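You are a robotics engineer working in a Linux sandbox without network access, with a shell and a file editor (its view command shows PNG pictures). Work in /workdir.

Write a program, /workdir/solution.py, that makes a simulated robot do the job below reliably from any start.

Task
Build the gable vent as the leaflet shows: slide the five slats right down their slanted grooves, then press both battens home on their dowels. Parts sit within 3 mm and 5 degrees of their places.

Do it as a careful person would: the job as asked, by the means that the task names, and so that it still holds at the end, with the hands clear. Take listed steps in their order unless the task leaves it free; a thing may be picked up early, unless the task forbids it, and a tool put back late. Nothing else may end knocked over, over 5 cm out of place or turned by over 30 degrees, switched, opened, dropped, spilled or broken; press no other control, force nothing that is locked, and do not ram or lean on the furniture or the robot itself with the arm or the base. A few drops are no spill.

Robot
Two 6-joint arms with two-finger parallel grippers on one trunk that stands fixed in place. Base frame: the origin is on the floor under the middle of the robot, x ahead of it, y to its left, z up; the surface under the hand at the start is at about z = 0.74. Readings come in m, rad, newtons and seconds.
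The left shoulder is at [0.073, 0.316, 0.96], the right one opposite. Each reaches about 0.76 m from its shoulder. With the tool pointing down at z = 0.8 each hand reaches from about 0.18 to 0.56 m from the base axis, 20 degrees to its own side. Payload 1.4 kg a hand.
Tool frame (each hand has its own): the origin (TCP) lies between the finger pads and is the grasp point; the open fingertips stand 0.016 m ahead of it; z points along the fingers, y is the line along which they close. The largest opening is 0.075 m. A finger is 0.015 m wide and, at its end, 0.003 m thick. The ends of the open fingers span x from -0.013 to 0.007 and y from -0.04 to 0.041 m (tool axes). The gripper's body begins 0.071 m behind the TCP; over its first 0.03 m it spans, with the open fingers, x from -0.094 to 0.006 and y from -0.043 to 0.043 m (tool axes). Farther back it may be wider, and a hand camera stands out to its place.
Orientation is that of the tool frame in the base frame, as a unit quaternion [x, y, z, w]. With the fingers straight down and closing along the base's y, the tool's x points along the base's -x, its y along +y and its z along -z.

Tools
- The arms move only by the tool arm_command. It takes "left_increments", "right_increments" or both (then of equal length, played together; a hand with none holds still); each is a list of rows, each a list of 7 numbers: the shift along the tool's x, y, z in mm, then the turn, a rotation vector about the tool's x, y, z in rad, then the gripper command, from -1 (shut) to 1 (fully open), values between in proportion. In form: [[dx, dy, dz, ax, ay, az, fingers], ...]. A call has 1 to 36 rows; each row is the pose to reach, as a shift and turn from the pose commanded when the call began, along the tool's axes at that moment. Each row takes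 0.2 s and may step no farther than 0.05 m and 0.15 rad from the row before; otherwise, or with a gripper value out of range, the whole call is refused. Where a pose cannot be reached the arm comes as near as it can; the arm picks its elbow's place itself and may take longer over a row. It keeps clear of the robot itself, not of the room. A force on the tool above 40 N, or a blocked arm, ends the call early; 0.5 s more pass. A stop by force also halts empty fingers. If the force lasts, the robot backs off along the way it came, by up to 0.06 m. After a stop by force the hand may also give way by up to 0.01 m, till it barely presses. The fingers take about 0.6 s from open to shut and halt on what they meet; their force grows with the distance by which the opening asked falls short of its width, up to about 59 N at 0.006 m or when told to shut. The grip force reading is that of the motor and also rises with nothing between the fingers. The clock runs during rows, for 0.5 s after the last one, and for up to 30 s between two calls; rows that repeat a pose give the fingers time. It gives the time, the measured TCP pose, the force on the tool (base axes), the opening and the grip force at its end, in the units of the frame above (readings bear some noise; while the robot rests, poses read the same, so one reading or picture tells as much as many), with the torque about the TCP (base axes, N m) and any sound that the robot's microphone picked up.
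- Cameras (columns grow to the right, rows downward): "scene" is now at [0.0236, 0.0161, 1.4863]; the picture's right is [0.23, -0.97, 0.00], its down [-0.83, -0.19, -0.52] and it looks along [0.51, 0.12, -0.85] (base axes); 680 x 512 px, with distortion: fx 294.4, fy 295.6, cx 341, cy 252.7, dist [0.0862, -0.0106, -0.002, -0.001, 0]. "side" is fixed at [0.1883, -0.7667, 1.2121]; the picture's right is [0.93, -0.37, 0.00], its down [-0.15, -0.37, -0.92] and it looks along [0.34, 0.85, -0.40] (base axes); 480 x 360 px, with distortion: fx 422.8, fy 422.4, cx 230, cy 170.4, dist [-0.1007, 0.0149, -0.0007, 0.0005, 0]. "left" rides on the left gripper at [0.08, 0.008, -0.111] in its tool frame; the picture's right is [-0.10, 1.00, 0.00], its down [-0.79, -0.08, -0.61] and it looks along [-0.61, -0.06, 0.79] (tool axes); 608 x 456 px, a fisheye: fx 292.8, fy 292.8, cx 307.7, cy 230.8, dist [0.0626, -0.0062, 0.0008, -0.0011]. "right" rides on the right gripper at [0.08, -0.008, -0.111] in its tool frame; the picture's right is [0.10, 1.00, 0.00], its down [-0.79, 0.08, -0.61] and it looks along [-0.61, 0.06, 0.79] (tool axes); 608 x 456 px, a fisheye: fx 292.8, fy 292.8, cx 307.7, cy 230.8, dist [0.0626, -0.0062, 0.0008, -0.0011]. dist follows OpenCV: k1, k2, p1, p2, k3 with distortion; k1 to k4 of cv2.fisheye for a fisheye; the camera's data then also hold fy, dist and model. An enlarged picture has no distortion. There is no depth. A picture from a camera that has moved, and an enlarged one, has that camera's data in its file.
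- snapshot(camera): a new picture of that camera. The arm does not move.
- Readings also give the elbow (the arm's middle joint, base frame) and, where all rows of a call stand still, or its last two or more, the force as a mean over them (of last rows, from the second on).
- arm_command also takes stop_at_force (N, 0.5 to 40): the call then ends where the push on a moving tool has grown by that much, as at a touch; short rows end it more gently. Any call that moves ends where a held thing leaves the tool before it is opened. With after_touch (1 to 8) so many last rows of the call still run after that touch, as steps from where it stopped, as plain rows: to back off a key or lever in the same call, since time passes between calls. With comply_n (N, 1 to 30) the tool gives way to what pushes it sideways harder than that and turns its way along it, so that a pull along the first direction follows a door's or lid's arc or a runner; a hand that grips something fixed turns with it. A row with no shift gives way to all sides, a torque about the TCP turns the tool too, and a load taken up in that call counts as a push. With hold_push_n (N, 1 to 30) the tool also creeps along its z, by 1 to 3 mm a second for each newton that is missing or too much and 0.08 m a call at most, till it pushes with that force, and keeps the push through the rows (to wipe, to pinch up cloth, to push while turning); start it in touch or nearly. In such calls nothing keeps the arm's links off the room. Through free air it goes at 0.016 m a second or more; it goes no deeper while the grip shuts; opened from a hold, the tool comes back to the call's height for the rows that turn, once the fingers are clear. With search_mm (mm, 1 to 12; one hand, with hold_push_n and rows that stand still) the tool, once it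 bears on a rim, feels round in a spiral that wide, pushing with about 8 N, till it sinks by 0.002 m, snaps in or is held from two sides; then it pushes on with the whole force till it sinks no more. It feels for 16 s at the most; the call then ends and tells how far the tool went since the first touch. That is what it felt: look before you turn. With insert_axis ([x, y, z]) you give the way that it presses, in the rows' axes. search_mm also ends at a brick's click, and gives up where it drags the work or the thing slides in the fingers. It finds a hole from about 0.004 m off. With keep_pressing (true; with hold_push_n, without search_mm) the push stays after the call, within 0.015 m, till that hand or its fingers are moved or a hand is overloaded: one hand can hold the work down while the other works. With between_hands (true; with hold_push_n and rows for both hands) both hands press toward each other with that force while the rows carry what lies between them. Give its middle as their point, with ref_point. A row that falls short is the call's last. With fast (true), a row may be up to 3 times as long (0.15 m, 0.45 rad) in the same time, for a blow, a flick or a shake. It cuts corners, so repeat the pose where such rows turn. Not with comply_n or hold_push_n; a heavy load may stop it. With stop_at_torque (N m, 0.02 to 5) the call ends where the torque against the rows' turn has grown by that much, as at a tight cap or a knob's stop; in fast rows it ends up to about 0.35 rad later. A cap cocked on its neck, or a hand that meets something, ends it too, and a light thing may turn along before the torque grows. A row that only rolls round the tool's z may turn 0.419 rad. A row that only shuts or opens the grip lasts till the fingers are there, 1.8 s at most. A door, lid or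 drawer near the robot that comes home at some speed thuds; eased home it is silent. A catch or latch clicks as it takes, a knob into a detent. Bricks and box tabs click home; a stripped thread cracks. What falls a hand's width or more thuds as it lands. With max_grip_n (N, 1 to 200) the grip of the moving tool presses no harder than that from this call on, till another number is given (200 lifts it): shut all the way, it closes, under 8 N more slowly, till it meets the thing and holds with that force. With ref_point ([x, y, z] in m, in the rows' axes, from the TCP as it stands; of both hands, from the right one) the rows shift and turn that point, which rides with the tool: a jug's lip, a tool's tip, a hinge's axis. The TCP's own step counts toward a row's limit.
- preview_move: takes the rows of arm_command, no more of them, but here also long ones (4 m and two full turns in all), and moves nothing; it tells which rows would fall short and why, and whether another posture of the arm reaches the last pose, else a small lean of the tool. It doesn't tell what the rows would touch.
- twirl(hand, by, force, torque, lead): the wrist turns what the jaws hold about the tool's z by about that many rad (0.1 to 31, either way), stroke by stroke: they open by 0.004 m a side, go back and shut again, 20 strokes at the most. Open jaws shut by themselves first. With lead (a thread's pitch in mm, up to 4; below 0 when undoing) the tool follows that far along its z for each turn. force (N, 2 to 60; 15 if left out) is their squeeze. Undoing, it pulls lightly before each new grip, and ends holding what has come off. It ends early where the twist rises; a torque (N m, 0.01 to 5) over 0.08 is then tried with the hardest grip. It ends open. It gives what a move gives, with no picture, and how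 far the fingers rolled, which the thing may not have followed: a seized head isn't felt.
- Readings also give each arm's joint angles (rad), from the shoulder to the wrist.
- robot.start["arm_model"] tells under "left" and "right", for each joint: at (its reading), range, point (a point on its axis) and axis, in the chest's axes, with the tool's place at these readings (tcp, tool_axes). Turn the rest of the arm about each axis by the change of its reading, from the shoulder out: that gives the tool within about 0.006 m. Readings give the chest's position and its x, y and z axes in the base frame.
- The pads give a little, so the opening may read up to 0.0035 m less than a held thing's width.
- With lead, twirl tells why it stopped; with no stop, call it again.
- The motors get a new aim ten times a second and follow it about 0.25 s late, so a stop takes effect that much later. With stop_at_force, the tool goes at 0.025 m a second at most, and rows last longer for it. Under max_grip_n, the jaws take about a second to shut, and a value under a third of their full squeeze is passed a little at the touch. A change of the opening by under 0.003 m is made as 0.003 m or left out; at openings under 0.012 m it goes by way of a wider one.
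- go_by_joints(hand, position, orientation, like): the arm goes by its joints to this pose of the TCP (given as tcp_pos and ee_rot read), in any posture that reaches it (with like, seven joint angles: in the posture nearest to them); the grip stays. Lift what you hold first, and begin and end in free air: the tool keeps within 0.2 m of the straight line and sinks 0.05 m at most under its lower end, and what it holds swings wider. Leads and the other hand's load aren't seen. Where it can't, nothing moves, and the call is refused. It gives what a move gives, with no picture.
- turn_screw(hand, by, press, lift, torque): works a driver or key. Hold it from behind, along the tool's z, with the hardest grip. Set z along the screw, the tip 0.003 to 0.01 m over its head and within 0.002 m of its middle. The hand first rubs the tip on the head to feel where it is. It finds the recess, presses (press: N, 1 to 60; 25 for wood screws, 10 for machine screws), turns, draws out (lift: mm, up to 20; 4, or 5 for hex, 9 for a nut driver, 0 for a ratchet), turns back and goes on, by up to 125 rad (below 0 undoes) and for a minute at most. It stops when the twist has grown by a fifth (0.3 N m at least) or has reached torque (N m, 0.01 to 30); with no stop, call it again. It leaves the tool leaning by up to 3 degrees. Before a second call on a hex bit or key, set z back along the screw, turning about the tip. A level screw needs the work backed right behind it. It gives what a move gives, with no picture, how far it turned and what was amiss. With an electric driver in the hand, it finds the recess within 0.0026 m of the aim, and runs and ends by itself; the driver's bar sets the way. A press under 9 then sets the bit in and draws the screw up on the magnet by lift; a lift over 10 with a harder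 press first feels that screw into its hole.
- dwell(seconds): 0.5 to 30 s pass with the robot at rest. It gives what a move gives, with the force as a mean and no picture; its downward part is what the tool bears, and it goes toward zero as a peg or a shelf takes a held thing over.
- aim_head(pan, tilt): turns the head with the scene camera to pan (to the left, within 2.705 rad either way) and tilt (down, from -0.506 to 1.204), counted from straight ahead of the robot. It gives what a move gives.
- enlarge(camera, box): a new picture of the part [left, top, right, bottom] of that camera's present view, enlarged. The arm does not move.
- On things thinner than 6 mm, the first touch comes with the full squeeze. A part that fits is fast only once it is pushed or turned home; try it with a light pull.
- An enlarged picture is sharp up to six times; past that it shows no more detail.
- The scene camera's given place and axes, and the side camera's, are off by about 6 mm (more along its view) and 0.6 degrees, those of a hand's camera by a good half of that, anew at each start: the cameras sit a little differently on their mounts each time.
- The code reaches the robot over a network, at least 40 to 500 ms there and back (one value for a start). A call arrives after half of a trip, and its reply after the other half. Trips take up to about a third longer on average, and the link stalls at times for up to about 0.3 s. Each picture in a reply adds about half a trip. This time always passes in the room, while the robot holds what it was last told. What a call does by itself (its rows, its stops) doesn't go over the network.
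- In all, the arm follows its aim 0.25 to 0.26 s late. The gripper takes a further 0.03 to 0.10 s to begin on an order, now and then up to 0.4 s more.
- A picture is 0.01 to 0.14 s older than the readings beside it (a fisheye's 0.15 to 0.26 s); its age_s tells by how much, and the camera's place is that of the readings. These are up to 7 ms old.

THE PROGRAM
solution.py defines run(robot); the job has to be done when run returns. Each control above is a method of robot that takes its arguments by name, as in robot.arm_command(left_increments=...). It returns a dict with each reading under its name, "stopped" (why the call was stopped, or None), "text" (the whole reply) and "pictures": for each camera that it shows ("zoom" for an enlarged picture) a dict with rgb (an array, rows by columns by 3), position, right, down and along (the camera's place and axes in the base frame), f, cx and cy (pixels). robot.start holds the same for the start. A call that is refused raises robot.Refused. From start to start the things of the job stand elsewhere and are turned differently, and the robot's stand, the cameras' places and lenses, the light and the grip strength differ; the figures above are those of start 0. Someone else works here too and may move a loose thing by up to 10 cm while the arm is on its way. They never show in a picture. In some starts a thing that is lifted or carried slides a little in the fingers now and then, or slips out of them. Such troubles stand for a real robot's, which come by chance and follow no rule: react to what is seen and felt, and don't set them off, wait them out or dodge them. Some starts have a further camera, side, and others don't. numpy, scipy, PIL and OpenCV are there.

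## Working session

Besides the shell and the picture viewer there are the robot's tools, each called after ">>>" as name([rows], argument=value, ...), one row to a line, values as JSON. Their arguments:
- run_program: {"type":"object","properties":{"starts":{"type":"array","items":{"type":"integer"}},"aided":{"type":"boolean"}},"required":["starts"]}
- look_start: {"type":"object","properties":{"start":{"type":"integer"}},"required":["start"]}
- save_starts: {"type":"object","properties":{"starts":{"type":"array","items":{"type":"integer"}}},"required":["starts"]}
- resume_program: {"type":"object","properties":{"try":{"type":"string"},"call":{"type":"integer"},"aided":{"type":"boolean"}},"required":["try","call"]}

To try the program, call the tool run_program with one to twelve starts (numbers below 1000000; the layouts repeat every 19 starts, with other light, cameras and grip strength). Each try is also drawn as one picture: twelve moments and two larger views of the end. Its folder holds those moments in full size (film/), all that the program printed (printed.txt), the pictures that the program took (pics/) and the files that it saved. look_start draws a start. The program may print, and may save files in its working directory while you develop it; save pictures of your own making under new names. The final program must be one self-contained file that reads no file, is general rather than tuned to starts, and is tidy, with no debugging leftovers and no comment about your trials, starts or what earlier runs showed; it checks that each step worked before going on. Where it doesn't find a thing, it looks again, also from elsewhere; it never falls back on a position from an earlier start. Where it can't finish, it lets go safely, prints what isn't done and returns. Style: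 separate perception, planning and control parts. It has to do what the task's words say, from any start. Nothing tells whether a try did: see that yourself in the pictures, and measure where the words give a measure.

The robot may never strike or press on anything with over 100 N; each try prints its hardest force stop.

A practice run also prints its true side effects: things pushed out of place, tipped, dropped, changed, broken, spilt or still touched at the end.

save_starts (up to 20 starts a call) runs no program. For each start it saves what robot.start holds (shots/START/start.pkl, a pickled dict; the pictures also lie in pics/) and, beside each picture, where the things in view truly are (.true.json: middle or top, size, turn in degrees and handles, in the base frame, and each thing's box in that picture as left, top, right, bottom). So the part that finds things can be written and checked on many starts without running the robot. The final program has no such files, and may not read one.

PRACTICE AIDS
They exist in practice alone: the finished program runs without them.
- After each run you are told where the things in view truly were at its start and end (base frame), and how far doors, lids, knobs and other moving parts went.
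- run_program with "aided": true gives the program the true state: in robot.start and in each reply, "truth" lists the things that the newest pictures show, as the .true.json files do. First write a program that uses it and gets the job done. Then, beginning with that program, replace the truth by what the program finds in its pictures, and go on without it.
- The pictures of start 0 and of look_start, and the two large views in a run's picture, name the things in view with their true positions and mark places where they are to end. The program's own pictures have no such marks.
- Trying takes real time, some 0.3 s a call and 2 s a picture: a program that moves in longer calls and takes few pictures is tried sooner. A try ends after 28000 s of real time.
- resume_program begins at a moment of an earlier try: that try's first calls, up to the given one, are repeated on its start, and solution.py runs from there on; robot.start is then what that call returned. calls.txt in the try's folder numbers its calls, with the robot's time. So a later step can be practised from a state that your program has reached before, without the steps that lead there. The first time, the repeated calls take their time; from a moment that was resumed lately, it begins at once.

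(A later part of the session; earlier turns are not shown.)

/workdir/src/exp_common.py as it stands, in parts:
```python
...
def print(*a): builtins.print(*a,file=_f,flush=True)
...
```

View /workdir/runs/043_start202/film.png

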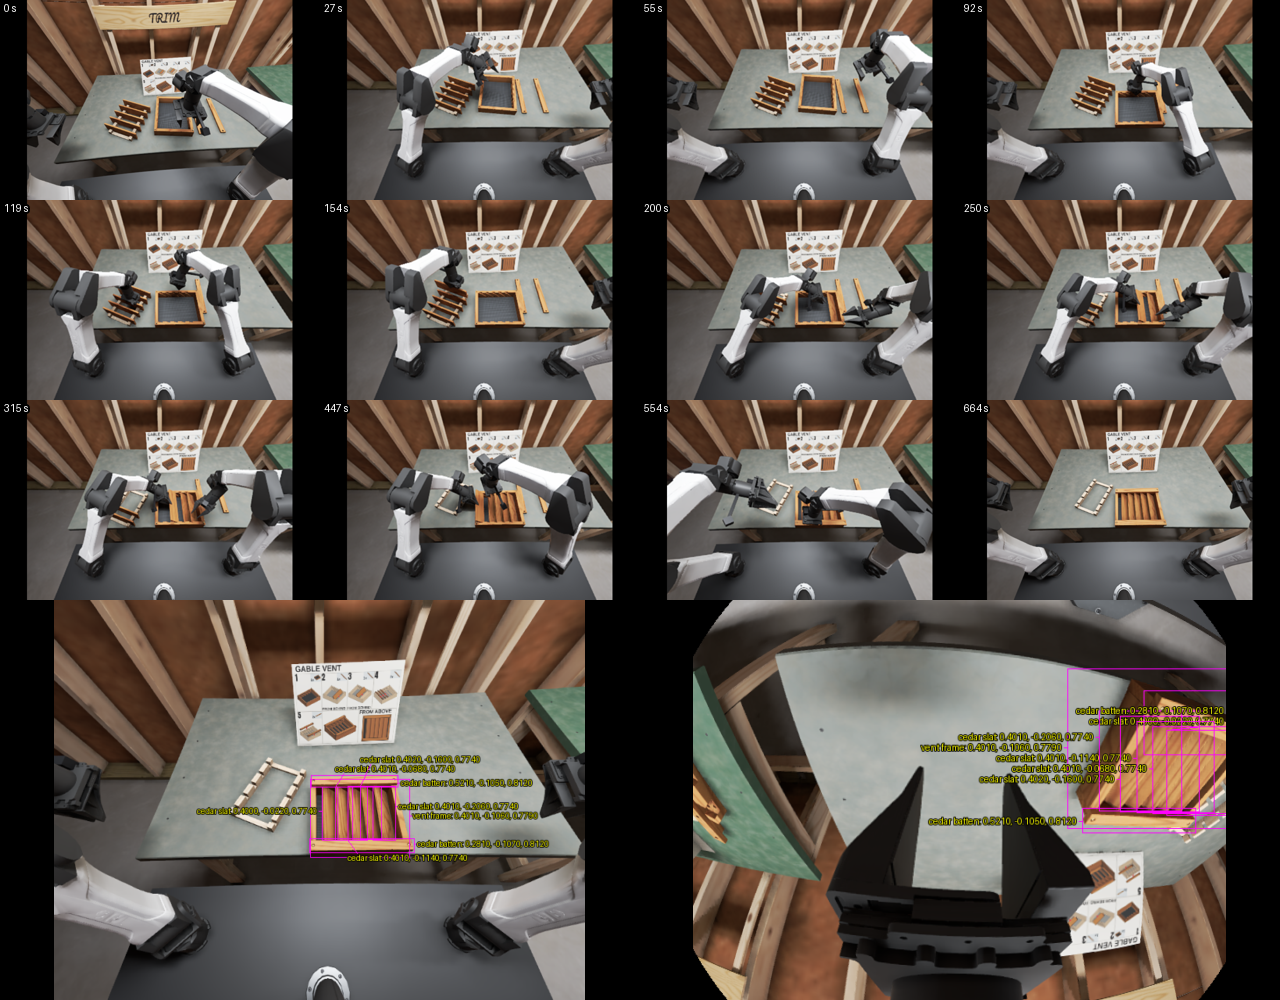

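```bash
cd /workdir; md5sum solution.py final_042.py; wc -l solution.py; ls runs | tail -15; ls runs/043_start205 runs/043_start205/film | head -40
```

```text
36de3f4f411b74a47751d598a118d086  solution.py
36de3f4f411b74a47751d598a118d086  final_042.py
2533 solution.py
042_start96
042_start97
042_start98
043_start200
043_start201
043_start202
043_start203
043_start204
043_start205
043_start206
043_start207
043_start208
043_start209
043_start210
043_start211
runs/043_start205:
calls.txt
film
film.png
pics
printed.txt
solution.py

runs/043_start205/film:
00_0s.png
01_29s.png
02_73s.png
03_100s.png
04_128s.png
05_194s.png
06_243s.png
07_348s.png
08_436s.png
09_544s.png
10_760s.png
11_821s.png
```

View /workdir/runs/043_start205/film.png

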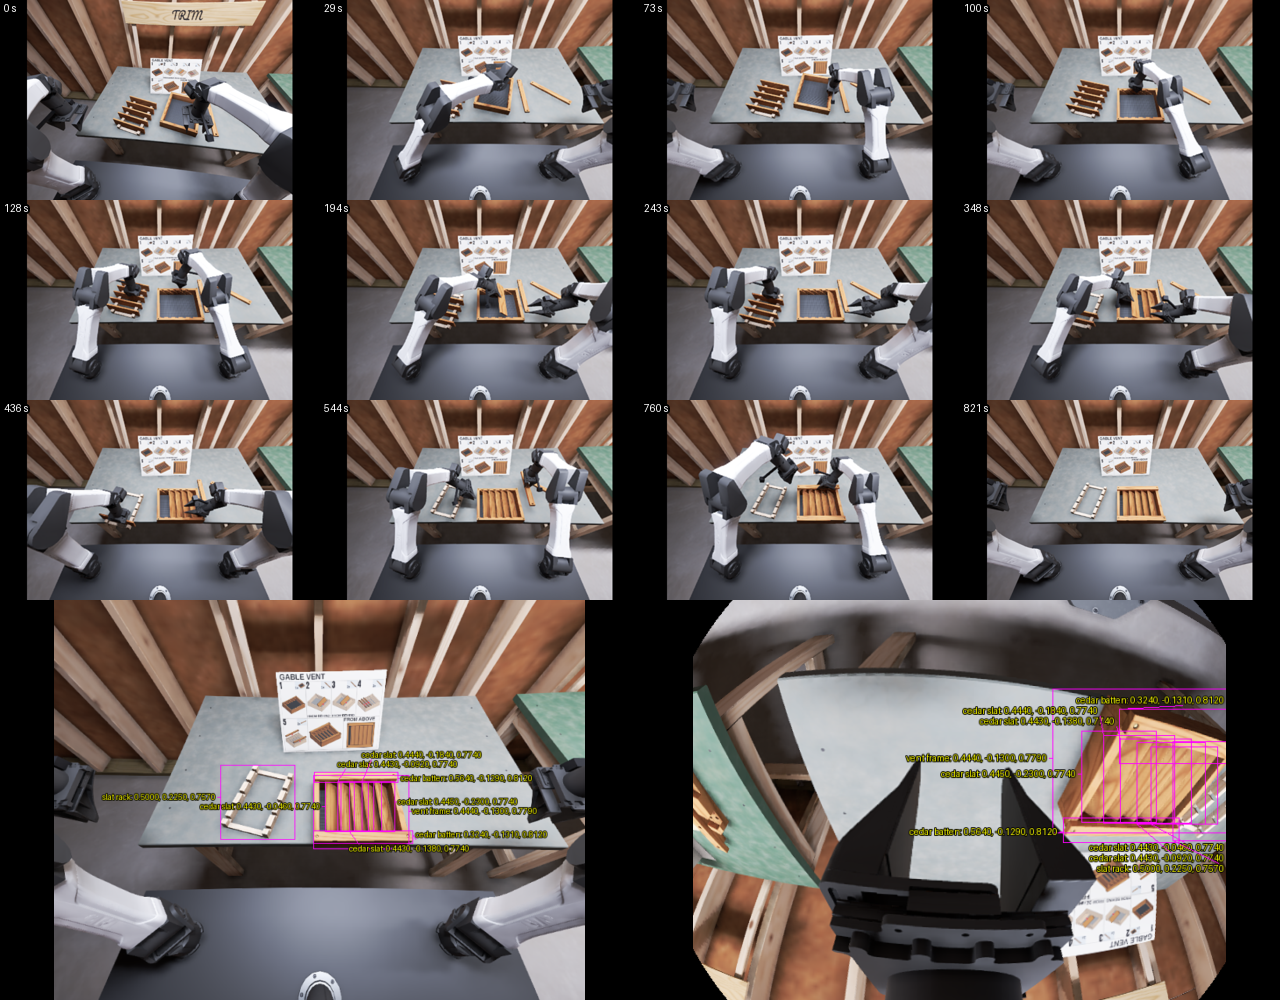

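```bash
cd /workdir; for s in 205 209; do echo == $s; grep -n enlarge runs/043_start$s/calls.txt | awk 'NR%4==1' | cut -c1-120; wc -l runs/043_start$s/calls.txt; done; head -5 runs/043_start205/calls.txt | cut -c1-200; ls runs/043_start205/pics | wc -l
```

```text
== 205
5:5 9.9 s enlarge
274:274 632.5 s enlarge
310:310 713.1 s enlarge
361 runs/043_start205/calls.txt
== 209
5:5 10.2 s enlarge
210:210 408.9 s enlarge
319 runs/043_start209/calls.txt
1 2.6 s arm_command
2 7.5 s arm_command
3 9.0 s aim_head
4 9.3 s snapshot
5 9.9 s enlarge
232
```

>>> run_program(starts=[212,213,214,215,216,217,218,219,220,221,222,223])

```text
start 212: the program ran to its end; ended at 648 s after 326 calls; force stops 0; side effects: none; picture: runs/044_start212/film.png
truly, at the start (base frame, m): vent frame middle [0.499, 0.03, 0.779], turned -11.0 degrees; cedar slat middle [0.397, 0.428, 0.787], turned -112.0 degrees; cedar slat middle [0.448, 0.407, 0.787], turned -112.0 degrees; cedar slat middle [0.499, 0.386, 0.787], turned -112.0 degrees; cedar slat middle [0.55, 0.365, 0.787], turned -112.0 degrees; cedar slat middle [0.601, 0.345, 0.787], turned -112.0 degrees; cedar batten middle [0.45, -0.203, 0.748], turned -92.0 degrees; cedar batten middle [0.495, -0.277, 0.748], turned -92.0 degrees; slat rack middle [0.499, 0.386, 0.757], turned -112.0 degrees
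truly, at the end (base frame, m): vent frame middle [0.501, 0.031, 0.779], turned -59.0 degrees; cedar slat middle [0.429, -0.012, 0.774], turned 121.0 degrees; cedar slat middle [0.468, 0.012, 0.774], turned 121.0 degrees; cedar slat middle [0.508, 0.036, 0.774], turned 121.0 degrees; cedar slat middle [0.548, 0.058, 0.774], turned 121.0 degrees; cedar slat middle [0.587, 0.082, 0.774], turned 121.0 degrees; cedar batten middle [0.44, 0.135, 0.813], turned -59.0 degrees; cedar batten middle [0.561, -0.072, 0.812], turned -59.0 degrees; slat rack middle [0.505, 0.386, 0.757], turned -112.0 degrees

start 213: the program ran to its end; ended at 826 s after 355 calls; force stops 0; side effects: none; picture: runs/044_start213/film.png
truly, at the start (base frame, m): vent frame middle [0.538, -0.012, 0.779], turned -88.0 degrees; cedar slat middle [0.378, 0.267, 0.787], turned -87.0 degrees; cedar slat middle [0.433, 0.27, 0.787], turned -87.0 degrees; cedar slat middle [0.488, 0.272, 0.787], turned -87.0 degrees; cedar slat middle [0.543, 0.275, 0.787], turned -87.0 degrees; cedar slat middle [0.598, 0.278, 0.787], turned -87.0 degrees; cedar batten middle [0.507, -0.222, 0.748], turned -86.0 degrees; cedar batten middle [0.522, -0.387, 0.748], turned 88.0 degrees; slat rack middle [0.488, 0.272, 0.757], turned -87.0 degrees
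truly, at the end (base frame, m): vent frame middle [0.498, -0.046, 0.779], turned -81.0 degrees; cedar slat middle [0.416, -0.06, 0.774], turned -81.0 degrees; cedar slat middle [0.461, -0.052, 0.774], turned -81.0 degrees; cedar slat middle [0.506, -0.044, 0.774], turned -81.0 degrees; cedar slat middle [0.552, -0.036, 0.774], turned -81.0 degrees; cedar slat middle [0.597, -0.029, 0.774], turned -81.0 degrees; cedar batten middle [0.518, -0.164, 0.812], turned -81.0 degrees; cedar batten middle [0.478, 0.072, 0.812], turned 99.0 degrees; slat rack middle [0.482, 0.273, 0.757], turned -87.0 degrees

start 214: the program ran to its end; ended at 648 s after 320 calls; force stops 0; side effects: none; picture: runs/044_start214/film.png
truly, at the start (base frame, m): vent frame middle [0.485, 0.008, 0.779], turned -97.0 degrees; cedar slat middle [0.385, 0.301, 0.787], turned -81.0 degrees; cedar slat middle [0.44, 0.309, 0.787], turned -81.0 degrees; cedar slat middle [0.494, 0.318, 0.787], turned -81.0 degrees; cedar slat middle [0.548, 0.327, 0.787], turned -81.0 degrees; cedar slat middle [0.603, 0.336, 0.787], turned -81.0 degrees; cedar batten middle [0.563, -0.25, 0.748], turned -80.0 degrees; cedar batten middle [0.579, -0.357, 0.748], turned -90.0 degrees; slat rack middle [0.494, 0.318, 0.757], turned -81.0 degrees
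truly, at the end (base frame, m): vent frame middle [0.493, -0.068, 0.779], turned -80.0 degrees; cedar slat middle [0.411, -0.083, 0.774], turned -80.0 degrees; cedar slat middle [0.456, -0.075, 0.774], turned -80.0 degrees; cedar slat middle [0.501, -0.066, 0.774], turned -80.0 degrees; cedar slat middle [0.547, -0.058, 0.774], turned -80.0 degrees; cedar slat middle [0.592, -0.05, 0.774], turned -80.0 degrees; cedar batten middle [0.471, 0.05, 0.812], turned -80.0 degrees; cedar batten middle [0.514, -0.186, 0.812], turned -80.0 degrees; slat rack middle [0.497, 0.318, 0.757], turned -82.0 degrees

start 215: the program ran to its end; ended at 655 s after 337 calls; force stops 0; side effects: none; picture: runs/044_start215/film.png
truly, at the start (base frame, m): vent frame middle [0.425, 0.009, 0.779], turned 80.0 degrees; cedar slat middle [0.432, 0.323, 0.787], turned -85.0 degrees; cedar slat middle [0.486, 0.327, 0.787], turned -85.0 degrees; cedar slat middle [0.541, 0.332, 0.787], turned -85.0 degrees; cedar slat middle [0.596, 0.336, 0.787], turned -85.0 degrees; cedar slat middle [0.651, 0.341, 0.787], turned -85.0 degrees; cedar batten middle [0.471, -0.215, 0.748], turned -93.0 degrees; cedar batten middle [0.509, -0.283, 0.748], turned 94.0 degrees; slat rack middle [0.541, 0.332, 0.757], turned -85.0 degrees
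truly, at the end (base frame, m): vent frame middle [0.38, -0.009, 0.779], turned 179.0 degrees; cedar slat middle [0.382, 0.074, 0.774], turned -1.0 degrees; cedar slat middle [0.38, 0.028, 0.774], turned -1.0 degrees; cedar slat middle [0.38, -0.018, 0.774], turned -1.0 degrees; cedar slat middle [0.379, -0.064, 0.774], turned -1.0 degrees; cedar slat middle [0.379, -0.11, 0.774], turned -1.0 degrees; cedar batten middle [0.26, -0.008, 0.812], turned -1.0 degrees; cedar batten middle [0.5, -0.011, 0.812], turned 179.0 degrees; slat rack middle [0.542, 0.33, 0.757], turned -85.0 degrees

start 216: the program ran to its end; ended at 719 s after 320 calls; force stops 0; side effects: none; picture: runs/044_start216/film.png
truly, at the start (base frame, m): vent frame middle [0.522, 0.113, 0.779], turned -96.0 degrees; cedar slat middle [0.422, 0.407, 0.787], turned -69.0 degrees; cedar slat middle [0.474, 0.427, 0.787], turned -69.0 degrees; cedar slat middle [0.525, 0.447, 0.787], turned -69.0 degrees; cedar slat middle [0.576, 0.467, 0.787], turned -69.0 degrees; cedar slat middle [0.628, 0.487, 0.787], turned -69.0 degrees; cedar batten middle [0.528, -0.12, 0.748], turned -94.0 degrees; cedar batten middle [0.502, -0.29, 0.748], turned 116.0 degrees; slat rack middle [0.525, 0.447, 0.757], turned -69.0 degrees
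truly, at the end (base frame, m): vent frame middle [0.436, -0.051, 0.779], turned -89.0 degrees; cedar slat middle [0.352, -0.052, 0.774], turned -89.0 degrees; cedar slat middle [0.398, -0.051, 0.774], turned -89.0 degrees; cedar slat middle [0.444, -0.05, 0.774], turned -89.0 degrees; cedar slat middle [0.49, -0.05, 0.774], turned -89.0 degrees; cedar slat middle [0.536, -0.049, 0.774], turned 91.0 degrees; cedar batten middle [0.436, -0.171, 0.812], turned -89.0 degrees; cedar batten middle [0.434, 0.069, 0.812], turned 91.0 degrees; slat rack middle [0.524, 0.448, 0.757], turned -69.0 degrees

start 217: the program ran to its end; ended at 617 s after 318 calls; force stops 0; side effects: none; picture: runs/044_start217/film.png
truly, at the start (base frame, m): vent frame middle [0.576, -0.021, 0.779], turned 6.0 degrees; cedar slat middle [0.407, 0.311, 0.787], turned -72.0 degrees; cedar slat middle [0.459, 0.328, 0.787], turned -72.0 degrees; cedar slat middle [0.512, 0.345, 0.787], turned -72.0 degrees; cedar slat middle [0.564, 0.362, 0.787], turned -72.0 degrees; cedar slat middle [0.616, 0.38, 0.787], turned -72.0 degrees; cedar batten middle [0.5, -0.251, 0.748], turned -88.0 degrees; cedar batten middle [0.523, -0.323, 0.748], turned 95.0 degrees; slat rack middle [0.512, 0.345, 0.757], turned -72.0 degrees
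truly, at the end (base frame, m): vent frame middle [0.493, -0.058, 0.779], turned -80.0 degrees; cedar slat middle [0.411, -0.073, 0.774], turned -80.0 degrees; cedar slat middle [0.456, -0.064, 0.774], turned -80.0 degrees; cedar slat middle [0.501, -0.056, 0.774], turned -80.0 degrees; cedar slat middle [0.546, -0.047, 0.774], turned -80.0 degrees; cedar slat middle [0.592, -0.039, 0.774], turned -80.0 degrees; cedar batten middle [0.471, 0.06, 0.812], turned -80.0 degrees; cedar batten middle [0.514, -0.176, 0.812], turned 100.0 degrees; slat rack middle [0.514, 0.346, 0.757], turned -71.0 degrees

start 218: the program ran to its end; ended at 677 s after 360 calls; force stops 0; side effects: none; picture: runs/044_start218/film.png
truly, at the start (base frame, m): vent frame middle [0.554, -0.067, 0.779], turned -68.0 degrees; cedar slat middle [0.413, 0.25, 0.787], turned -89.0 degrees; cedar slat middle [0.468, 0.25, 0.787], turned -89.0 degrees; cedar slat middle [0.523, 0.251, 0.787], turned -89.0 degrees; cedar slat middle [0.578, 0.252, 0.787], turned -89.0 degrees; cedar slat middle [0.633, 0.252, 0.787], turned -89.0 degrees; cedar batten middle [0.56, -0.3, 0.748], turned -82.0 degrees; cedar batten middle [0.52, -0.463, 0.748], turned -84.0 degrees; slat rack middle [0.523, 0.251, 0.757], turned -89.0 degrees
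truly, at the end (base frame, m): vent frame middle [0.546, -0.065, 0.779], turned -71.0 degrees; cedar slat middle [0.467, -0.091, 0.774], turned -71.0 degrees; cedar slat middle [0.51, -0.077, 0.774], turned -71.0 degrees; cedar slat middle [0.554, -0.062, 0.774], turned -71.0 degrees; cedar slat middle [0.598, -0.047, 0.774], turned -71.0 degrees; cedar slat middle [0.641, -0.033, 0.774], turned -71.0 degrees; cedar batten middle [0.508, 0.049, 0.812], turned -71.0 degrees; cedar batten middle [0.584, -0.179, 0.812], turned -71.0 degrees; slat rack middle [0.525, 0.251, 0.757], turned -90.0 degrees

start 219: the program ran to its end; ended at 688 s after 329 calls; force stops 0; side effects: none; picture: runs/044_start219/film.png
truly, at the start (base frame, m): vent frame middle [0.514, 0.029, 0.779], turned 78.0 degrees; cedar slat middle [0.368, 0.317, 0.787], turned -59.0 degrees; cedar slat middle [0.415, 0.346, 0.787], turned -59.0 degrees; cedar slat middle [0.462, 0.374, 0.787], turned -59.0 degrees; cedar slat middle [0.51, 0.402, 0.787], turned -59.0 degrees; cedar slat middle [0.557, 0.43, 0.787], turned -59.0 degrees; cedar batten middle [0.457, -0.205, 0.748], turned -74.0 degrees; cedar batten middle [0.584, -0.376, 0.748], turned -91.0 degrees; slat rack middle [0.462, 0.374, 0.757], turned -59.0 degrees
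truly, at the end (base frame, m): vent frame middle [0.426, -0.119, 0.779], turned -179.0 degrees; cedar slat middle [0.423, -0.036, 0.774], turned 1.0 degrees; cedar slat middle [0.426, -0.082, 0.774], turned 1.0 degrees; cedar slat middle [0.427, -0.128, 0.774], turned 1.0 degrees; cedar slat middle [0.428, -0.174, 0.774], turned 1.0 degrees; cedar slat middle [0.429, -0.22, 0.774], turned -179.0 degrees; cedar batten middle [0.306, -0.122, 0.812], turned 1.0 degrees; cedar batten middle [0.546, -0.117, 0.812], turned 1.0 degrees; slat rack middle [0.465, 0.375, 0.757], turned -59.0 degrees

start 220: the program ran to its end; ended at 636 s after 302 calls; force stops 0; side effects: none; picture: runs/044_start220/film.png
truly, at the start (base frame, m): vent frame middle [0.504, -0.128, 0.779], turned -81.0 degrees; cedar slat middle [0.415, 0.213, 0.787], turned -72.0 degrees; cedar slat middle [0.467, 0.23, 0.787], turned -72.0 degrees; cedar slat middle [0.519, 0.248, 0.787], turned -72.0 degrees; cedar slat middle [0.571, 0.265, 0.787], turned -72.0 degrees; cedar slat middle [0.624, 0.283, 0.787], turned -72.0 degrees; cedar batten middle [0.502, -0.34, 0.748], turned -79.0 degrees; cedar batten middle [0.523, -0.516, 0.748], turned 113.0 degrees; slat rack middle [0.519, 0.248, 0.757], turned -72.0 degrees
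truly, at the end (base frame, m): vent frame middle [0.505, -0.129, 0.779], turned -80.0 degrees; cedar slat middle [0.423, -0.143, 0.774], turned -80.0 degrees; cedar slat middle [0.468, -0.135, 0.774], turned -80.0 degrees; cedar slat middle [0.513, -0.127, 0.774], turned -80.0 degrees; cedar slat middle [0.559, -0.119, 0.774], turned -80.0 degrees; cedar slat middle [0.604, -0.112, 0.774], turned -80.0 degrees; cedar batten middle [0.525, -0.247, 0.812], turned -80.0 degrees; cedar batten middle [0.485, -0.011, 0.812], turned 100.0 degrees; slat rack middle [0.521, 0.247, 0.757], turned -72.0 degrees

start 221: the program ran to its end; ended at 629 s after 311 calls; force stops 0; side effects: none; picture: runs/044_start221/film.png
truly, at the start (base frame, m): vent frame middle [0.527, -0.114, 0.779], turned 84.0 degrees; cedar slat middle [0.415, 0.244, 0.787], turned -114.0 degrees; cedar slat middle [0.465, 0.222, 0.787], turned -114.0 degrees; cedar slat middle [0.516, 0.2, 0.787], turned -114.0 degrees; cedar slat middle [0.566, 0.178, 0.787], turned -114.0 degrees; cedar slat middle [0.616, 0.156, 0.787], turned -114.0 degrees; cedar batten middle [0.526, -0.291, 0.748], turned -90.0 degrees; cedar batten middle [0.528, -0.438, 0.748], turned -91.0 degrees; slat rack middle [0.516, 0.2, 0.757], turned -114.0 degrees
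truly, at the end (base frame, m): vent frame middle [0.405, -0.109, 0.779], turned -179.0 degrees; cedar slat middle [0.404, -0.026, 0.774], turned -179.0 degrees; cedar slat middle [0.404, -0.072, 0.774], turned -179.0 degrees; cedar slat middle [0.405, -0.118, 0.774], turned -179.0 degrees; cedar slat middle [0.406, -0.164, 0.774], turned 1.0 degrees; cedar slat middle [0.407, -0.21, 0.774], turned 1.0 degrees; cedar batten middle [0.285, -0.112, 0.812], turned 1.0 degrees; cedar batten middle [0.525, -0.107, 0.812], turned 1.0 degrees

start 222: the program ran to its end; ended at 669 s after 321 calls; force stops 0; side effects: none; picture: runs/044_start222/film.png
truly, at the start (base frame, m): vent frame middle [0.463, 0.014, 0.779], turned -84.0 degrees; cedar slat middle [0.414, 0.326, 0.787], turned -97.0 degrees; cedar slat middle [0.469, 0.32, 0.787], turned -97.0 degrees; cedar slat middle [0.523, 0.313, 0.787], turned -97.0 degrees; cedar slat middle [0.578, 0.307, 0.787], turned -97.0 degrees; cedar slat middle [0.632, 0.3, 0.787], turned -97.0 degrees; cedar batten middle [0.481, -0.168, 0.748], turned -91.0 degrees; cedar batten middle [0.57, -0.257, 0.748], turned -94.0 degrees; slat rack middle [0.523, 0.313, 0.757], turned -97.0 degrees
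truly, at the end (base frame, m): vent frame middle [0.436, -0.048, 0.779], turned -88.0 degrees; cedar slat middle [0.352, -0.051, 0.774], turned -88.0 degrees; cedar slat middle [0.398, -0.048, 0.774], turned -88.0 degrees; cedar slat middle [0.444, -0.047, 0.774], turned -88.0 degrees; cedar slat middle [0.49, -0.045, 0.774], turned -88.0 degrees; cedar slat middle [0.536, -0.044, 0.774], turned -88.0 degrees; cedar batten middle [0.439, -0.168, 0.812], turned -88.0 degrees; cedar batten middle [0.432, 0.072, 0.812], turned -88.0 degrees; slat rack middle [0.527, 0.312, 0.757], turned -98.0 degrees

start 223: the program ran to its end; ended at 708 s after 315 calls; force stops 0; side effects: none; picture: runs/044_start223/film.png
truly, at the start (base frame, m): vent frame middle [0.512, 0.085, 0.779], turned -88.0 degrees; cedar slat middle [0.36, 0.353, 0.787], turned -75.0 degrees; cedar slat middle [0.414, 0.367, 0.787], turned -75.0 degrees; cedar slat middle [0.467, 0.382, 0.787], turned -75.0 degrees; cedar slat middle [0.52, 0.396, 0.787], turned -75.0 degrees; cedar slat middle [0.573, 0.411, 0.787], turned -75.0 degrees; cedar batten middle [0.553, -0.124, 0.748], turned 85.0 degrees; cedar batten middle [0.49, -0.307, 0.748], turned 101.0 degrees; slat rack middle [0.467, 0.382, 0.757], turned -75.0 degrees
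truly, at the end (base frame, m): vent frame middle [0.436, -0.097, 0.779], turned -89.0 degrees; cedar slat middle [0.352, -0.097, 0.774], turned -89.0 degrees; cedar slat middle [0.398, -0.097, 0.774], turned -89.0 degrees; cedar slat middle [0.444, -0.096, 0.774], turned -89.0 degrees; cedar slat middle [0.49, -0.095, 0.774], turned -89.0 degrees; cedar slat middle [0.536, -0.095, 0.774], turned 91.0 degrees; cedar batten middle [0.437, -0.217, 0.812], turned 91.0 degrees; cedar batten middle [0.434, 0.023, 0.812], turned 91.0 degrees; slat rack middle [0.463, 0.381, 0.757], turned -76.0 degrees
```

```bash
cd /workdir; for d in runs/044*; do echo $d printed=$(wc -c < $d/printed.txt) surveys=$(( $(grep -c enlarge $d/calls.txt) / 4 )) at: $(grep enlarge $d/calls.txt | awk 'NR%4==1{printf "%s(%ss) ",$1,$2}'); done
cat > /tmp/ends.py <<'E'
import numpy as np
R={
212:((.501,.031,-59),[(.429,-.012),(.468,.012),(.508,.036),(.548,.058),(.587,.082)],[(.44,.135),(.561,-.072)]),
213:((.498,-.046,-81),[(.416,-.06),(.461,-.052),(.506,-.044),(.552,-.036),(.597,-.029)],[(.518,-.164),(.478,.072)]),
214:((.493,-.068,-80),[(.411,-.083),(.456,-.075),(.501,-.066),(.547,-.058),(.592,-.05)],[(.471,.05),(.514,-.186)]),
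215:((.38,-.009,179),[(.382,.074),(.38,.028),(.38,-.018),(.379,-.064),(.379,-.11)],[(.26,-.008),(.5,-.011)]),
216:((.436,-.051,-89),[(.352,-.052),(.398,-.051),(.444,-.05),(.49,-.05),(.536,-.049)],[(.436,-.171),(.434,.069)]),
217:((.493,-.058,-80),[(.411,-.073),(.456,-.064),(.501,-.056),(.546,-.047),(.592,-.039)],[(.471,.06),(.514,-.176)]),
218:((.546,-.065,-71),[(.467,-.091),(.51,-.077),(.554,-.062),(.598,-.047),(.641,-.033)],[(.508,.049),(.584,-.179)]),
219:((.426,-.119,-179),[(.423,-.036),(.426,-.082),(.427,-.128),(.428,-.174),(.429,-.22)],[(.306,-.122),(.546,-.117)]),
220:((.505,-.129,-80),[(.423,-.143),(.468,-.135),(.513,-.127),(.559,-.119),(.604,-.112)],[(.525,-.247),(.485,-.011)]),
221:((.405,-.109,-179),[(.404,-.026),(.404,-.072),(.405,-.118),(.406,-.164),(.407,-.21)],[(.285,-.112),(.525,-.107)]),
222:((.436,-.048,-88),[(.352,-.051),(.398,-.048),(.444,-.047),(.49,-.045),(.536,-.044)],[(.439,-.168),(.432,.072)]),
223:((.436,-.097,-89),[(.352,-.097),(.398,-.097),(.444,-.096),(.49,-.095),(.536,-.095)],[(.437,-.217),(.434,.023)]),
}
for k,(f,s,b) in R.items():
    a=np.radians(f[2]);M=np.array([[np.cos(a),np.sin(a)],[-np.sin(a),np.cos(a)]])
    S=(np.array(s)-f[:2])@M.T*1e3;B=(np.array(b)-f[:2])@M.T*1e3
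    print(k,'slats along',np.round(S[:,0],1),'across',np.round(S[:,1],1),'battens',np.round(B,1).tolist())
E
python3 /tmp/ends.py
```

```text
runs/044_start212 printed=0 surveys=2 at: 5(9.4s) 30(67.2s)
runs/044_start213 printed=0 surveys=2 at: 5(11.1s) 81(216.3s)
runs/044_start214 printed=0 surveys=1 at: 5(9.4s)
runs/044_start215 printed=0 surveys=2 at: 5(11.4s) 30(73.4s)
runs/044_start216 printed=0 surveys=1 at: 5(10.4s)
runs/044_start217 printed=0 surveys=1 at: 5(8.7s)
runs/044_start218 printed=0 surveys=3 at: 5(8.6s) 40(86.1s) 259(480.2s)
runs/044_start219 printed=0 surveys=1 at: 5(9.4s)
runs/044_start220 printed=0 surveys=1 at: 5(9.0s)
runs/044_start221 printed=0 surveys=1 at: 5(5.7s)
runs/044_start222 printed=0 surveys=1 at: 5(9.7s)
runs/044_start223 printed=0 surveys=1 at: 5(10.3s)
212 slats along [-0.2 -0.7 -0.7  1.1  0.6] across [-83.9 -38.1   8.6  54.2 100. ] battens [[-120.6, 1.3], [119.2, -1.6]]
213 slats along [ 1.   0.1 -0.7 -1.4 -1.3] across [-83.2 -37.5   8.2  54.9 100.4] battens [[119.7, 1.3], [-119.7, -1.3]]
214 slats along [ 0.5  0.5 -0.6 -0.5 -0.5] across [-83.4 -37.7   8.2  54.9 100.6] battens [[-120.0, -1.2], [119.9, 0.2]]
215 slats along [-0.6  0.6 -0.2  0.  -0.8] across [-83. -37.   9.  55. 101.] battens [[120.0, 1.1], [-120.0, -0.1]]
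216 slats along [-0.5 -0.7 -0.9 -0.1 -0.3] across [-84. -38.   8.  54. 100.] battens [[120.0, -2.1], [-120.0, 0.1]]
217 slats along [ 0.5 -0.5 -0.6 -1.6 -1.5] across [-83.4 -37.5   8.2  54.1 100.8] battens [[-120.0, -1.2], [119.9, 0.2]]
218 slats along [-1.1 -0.4 -0.2 -0.1  0.7] across [-83.2 -37.9   8.5  55.  100.2] battens [[-120.2, 1.2], [120.2, -1.2]]
219 slats along [ 1.6 -0.6 -0.8 -1.  -1.2] across [-83. -37.   9.  55. 101.] battens [[120.0, 0.9], [-120.0, 0.1]]
220 slats along [-0.5 -0.5 -0.6 -0.5  0.4] across [-83.2 -37.5   8.2  54.9 100.4] battens [[119.7, -0.8], [-119.7, 0.8]]
221 slats along [-0.4  0.4  0.2 -0.  -0.2] across [-83. -37.   9.  55. 101.] battens [[120.0, 0.9], [-120.0, 0.1]]
222 slats along [ 0.1 -1.3 -0.7 -1.1 -0.5] across [-84.1 -38.    8.   54.1 100.1] battens [[120.0, -1.2], [-120.1, 0.2]]
223 slats along [-1.5 -0.7 -0.9 -1.1 -0.3] across [-84. -38.   8.  54. 100.] battens [[120.0, -1.1], [-120.0, 0.1]]
```

View /workdir/runs/044_start221/film.png

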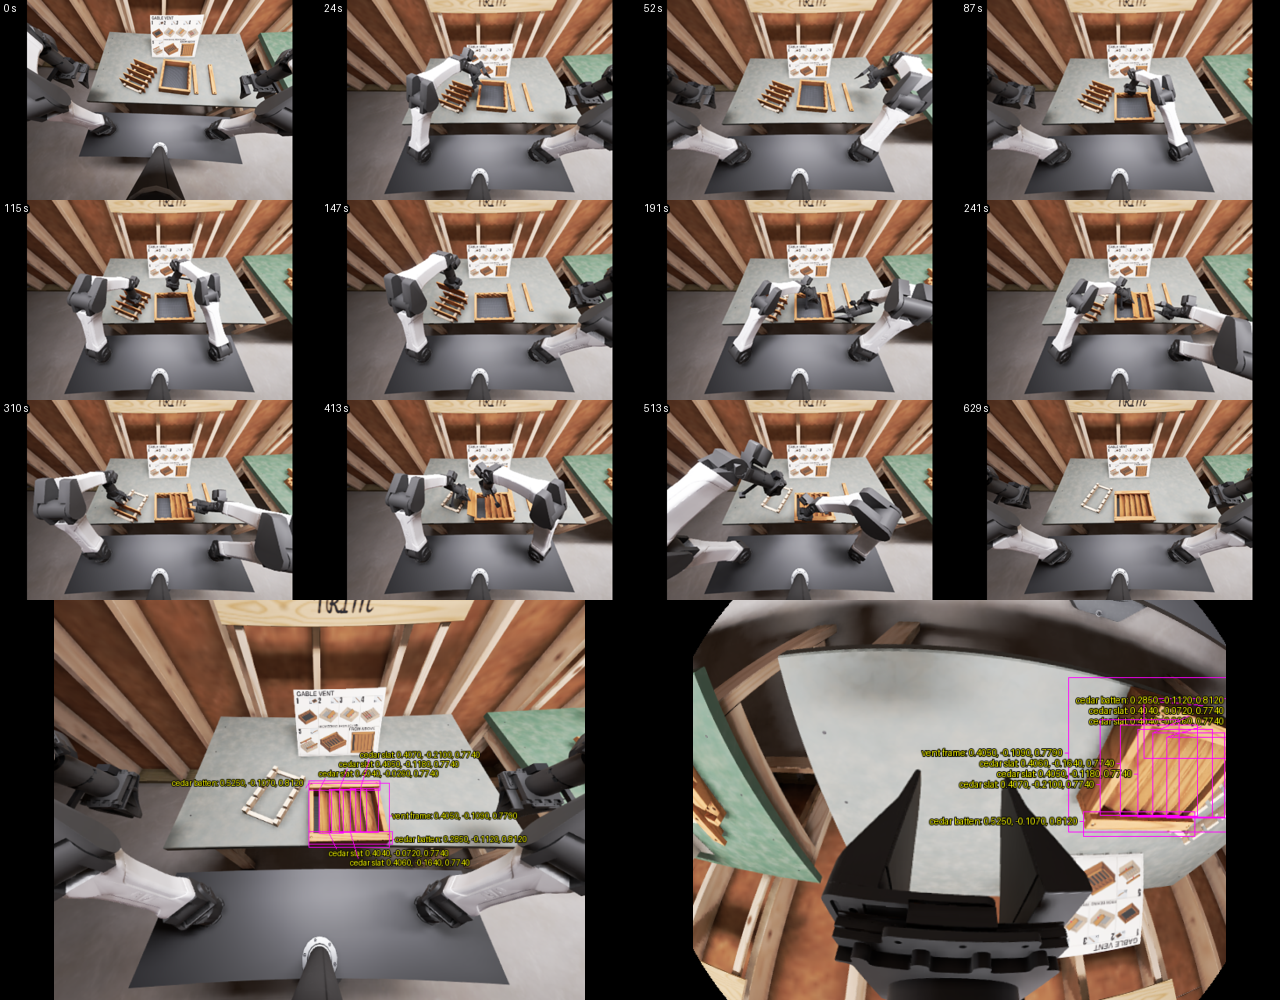

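```bash
cd /workdir; grep -n "survey(\|raise Setback\|class Setback\|except Setback" solution.py | cut -c1-170; echo; sed -n '/^def run/,$p' solution.py; ls runs/044_start213/pics | sed -n 40,70p
```

```text
891:class Setback(Exception):
1000:            raise Setback(f'the {self.side} hand has lost its load')
1003:            raise Setback(f'the {self.side} arm did not get where it should')
1005:            raise Setback(f'the {self.side} arm was stopped: {stopped}')
1015:            raise Setback(f'the {self.side} arm does not reach that far')
1026:                raise Setback(f'something is in the way of the {self.side} hand')
1077:            raise Setback(f'{control} was refused: {refusal}') from refusal
1308:    def survey(self):
1376:                raise Setback('a thing is not where it was')
1378:            raise Setback('a thing has slid a long way')
1657:        raise Setback('a step is out of reach')
1792:            raise Setback('the fallen part lies where no hand gets at it')
1817:        raise Setback('the hands find no place to meet')
1911:        raise Setback('a part that has to be pushed is out of reach')
2044:            raise Setback(f'the {arm.side} arm finds no free way')
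2102:            raise Setback(f'something is in the way of the {arm.side} hand')
2109:            raise Setback(f'the {arm.side} hand missed its grip')
2150:            raise Setback('the part does not go down where it is to stand')
2201:                raise Setback('the held part is not to be made out')
2206:            raise Setback(f'the {worker.side} hand does not come to rest where it should')
2229:            raise Setback('the slat did not find its grooves')
2255:        raise Setback('a fitted part is not to be seen in its seat')
2309:                raise Setback('the batten did not find its dowels')
2348:        self.bench.survey()
2363:        raise Setback('not all parts are to be found')
2376:            raise Setback('a fallen part is not to be found')
2386:                    raise Setback('a thing is not where it was')
2496:        self.bench.survey()

def run(robot):
    Job(robot).do()
072_left.png
075_left.json
075_left.png
090_left.json
090_left.png
091_right.json
091_right.png
096_left.json
096_left.png
097_right.json
097_right.png
104_zoom.json
104_zoom.png
105_zoom.json
105_zoom.png
106_zoom.json
106_zoom.png
107_zoom.json
107_zoom.png
116_left.json
116_left.png
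117_right.json
117_right.png
123_left.json
123_left.png
124_right.json
124_right.png
127_left.json
127_left.png
128_right.json
128_right.png
```

```bash
cd /workdir; sed -n 60,84p runs/044_start213/calls.txt; echo; sed -n 18,32p runs/044_start212/calls.txt; cat build.sh
```

```text
60 161.9 s arm_command
61 162.5 s preview_move
62 168.5 s arm_command
63 169.2 s preview_move
64 171.2 s arm_command
65 174.8 s arm_command
66 175.5 s preview_move
67 182.0 s arm_command
68 182.5 s preview_move
69 183.0 s snapshot
70 183.7 s snapshot
71 191.5 s arm_command
72 193.1 s arm_command
73 194.8 s arm_command
74 195.3 s snapshot
75 196.0 s snapshot
76 200.5 s preview_move
77 207.0 s arm_command
78 207.6 s preview_move
79 214.6 s arm_command
80 215.8 s arm_command
81 216.3 s enlarge
82 217.1 s enlarge
83 217.8 s enlarge
84 218.6 s enlarge

18 44.4 s preview_move
19 48.0 s arm_command
20 48.0 s snapshot
21 51.5 s preview_move
22 54.7 s arm_command
23 54.8 s preview_move
24 57.8 s arm_command
25 57.9 s snapshot
26 60.0 s preview_move
27 61.5 s arm_command
28 61.7 s preview_move
29 67.1 s arm_command
30 67.2 s enlarge
31 67.3 s enlarge
32 67.4 s enlarge
#!/bin/bash
# build.sh [extra file]: development build;  build.sh final: clean build
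cd /workdir
if [ "$1" = final ]; then python3 final.py; else cat src/[a-z]_*.py src/zdev.py $1 > solution.py; fi
python3 -m py_compile solution.py
```

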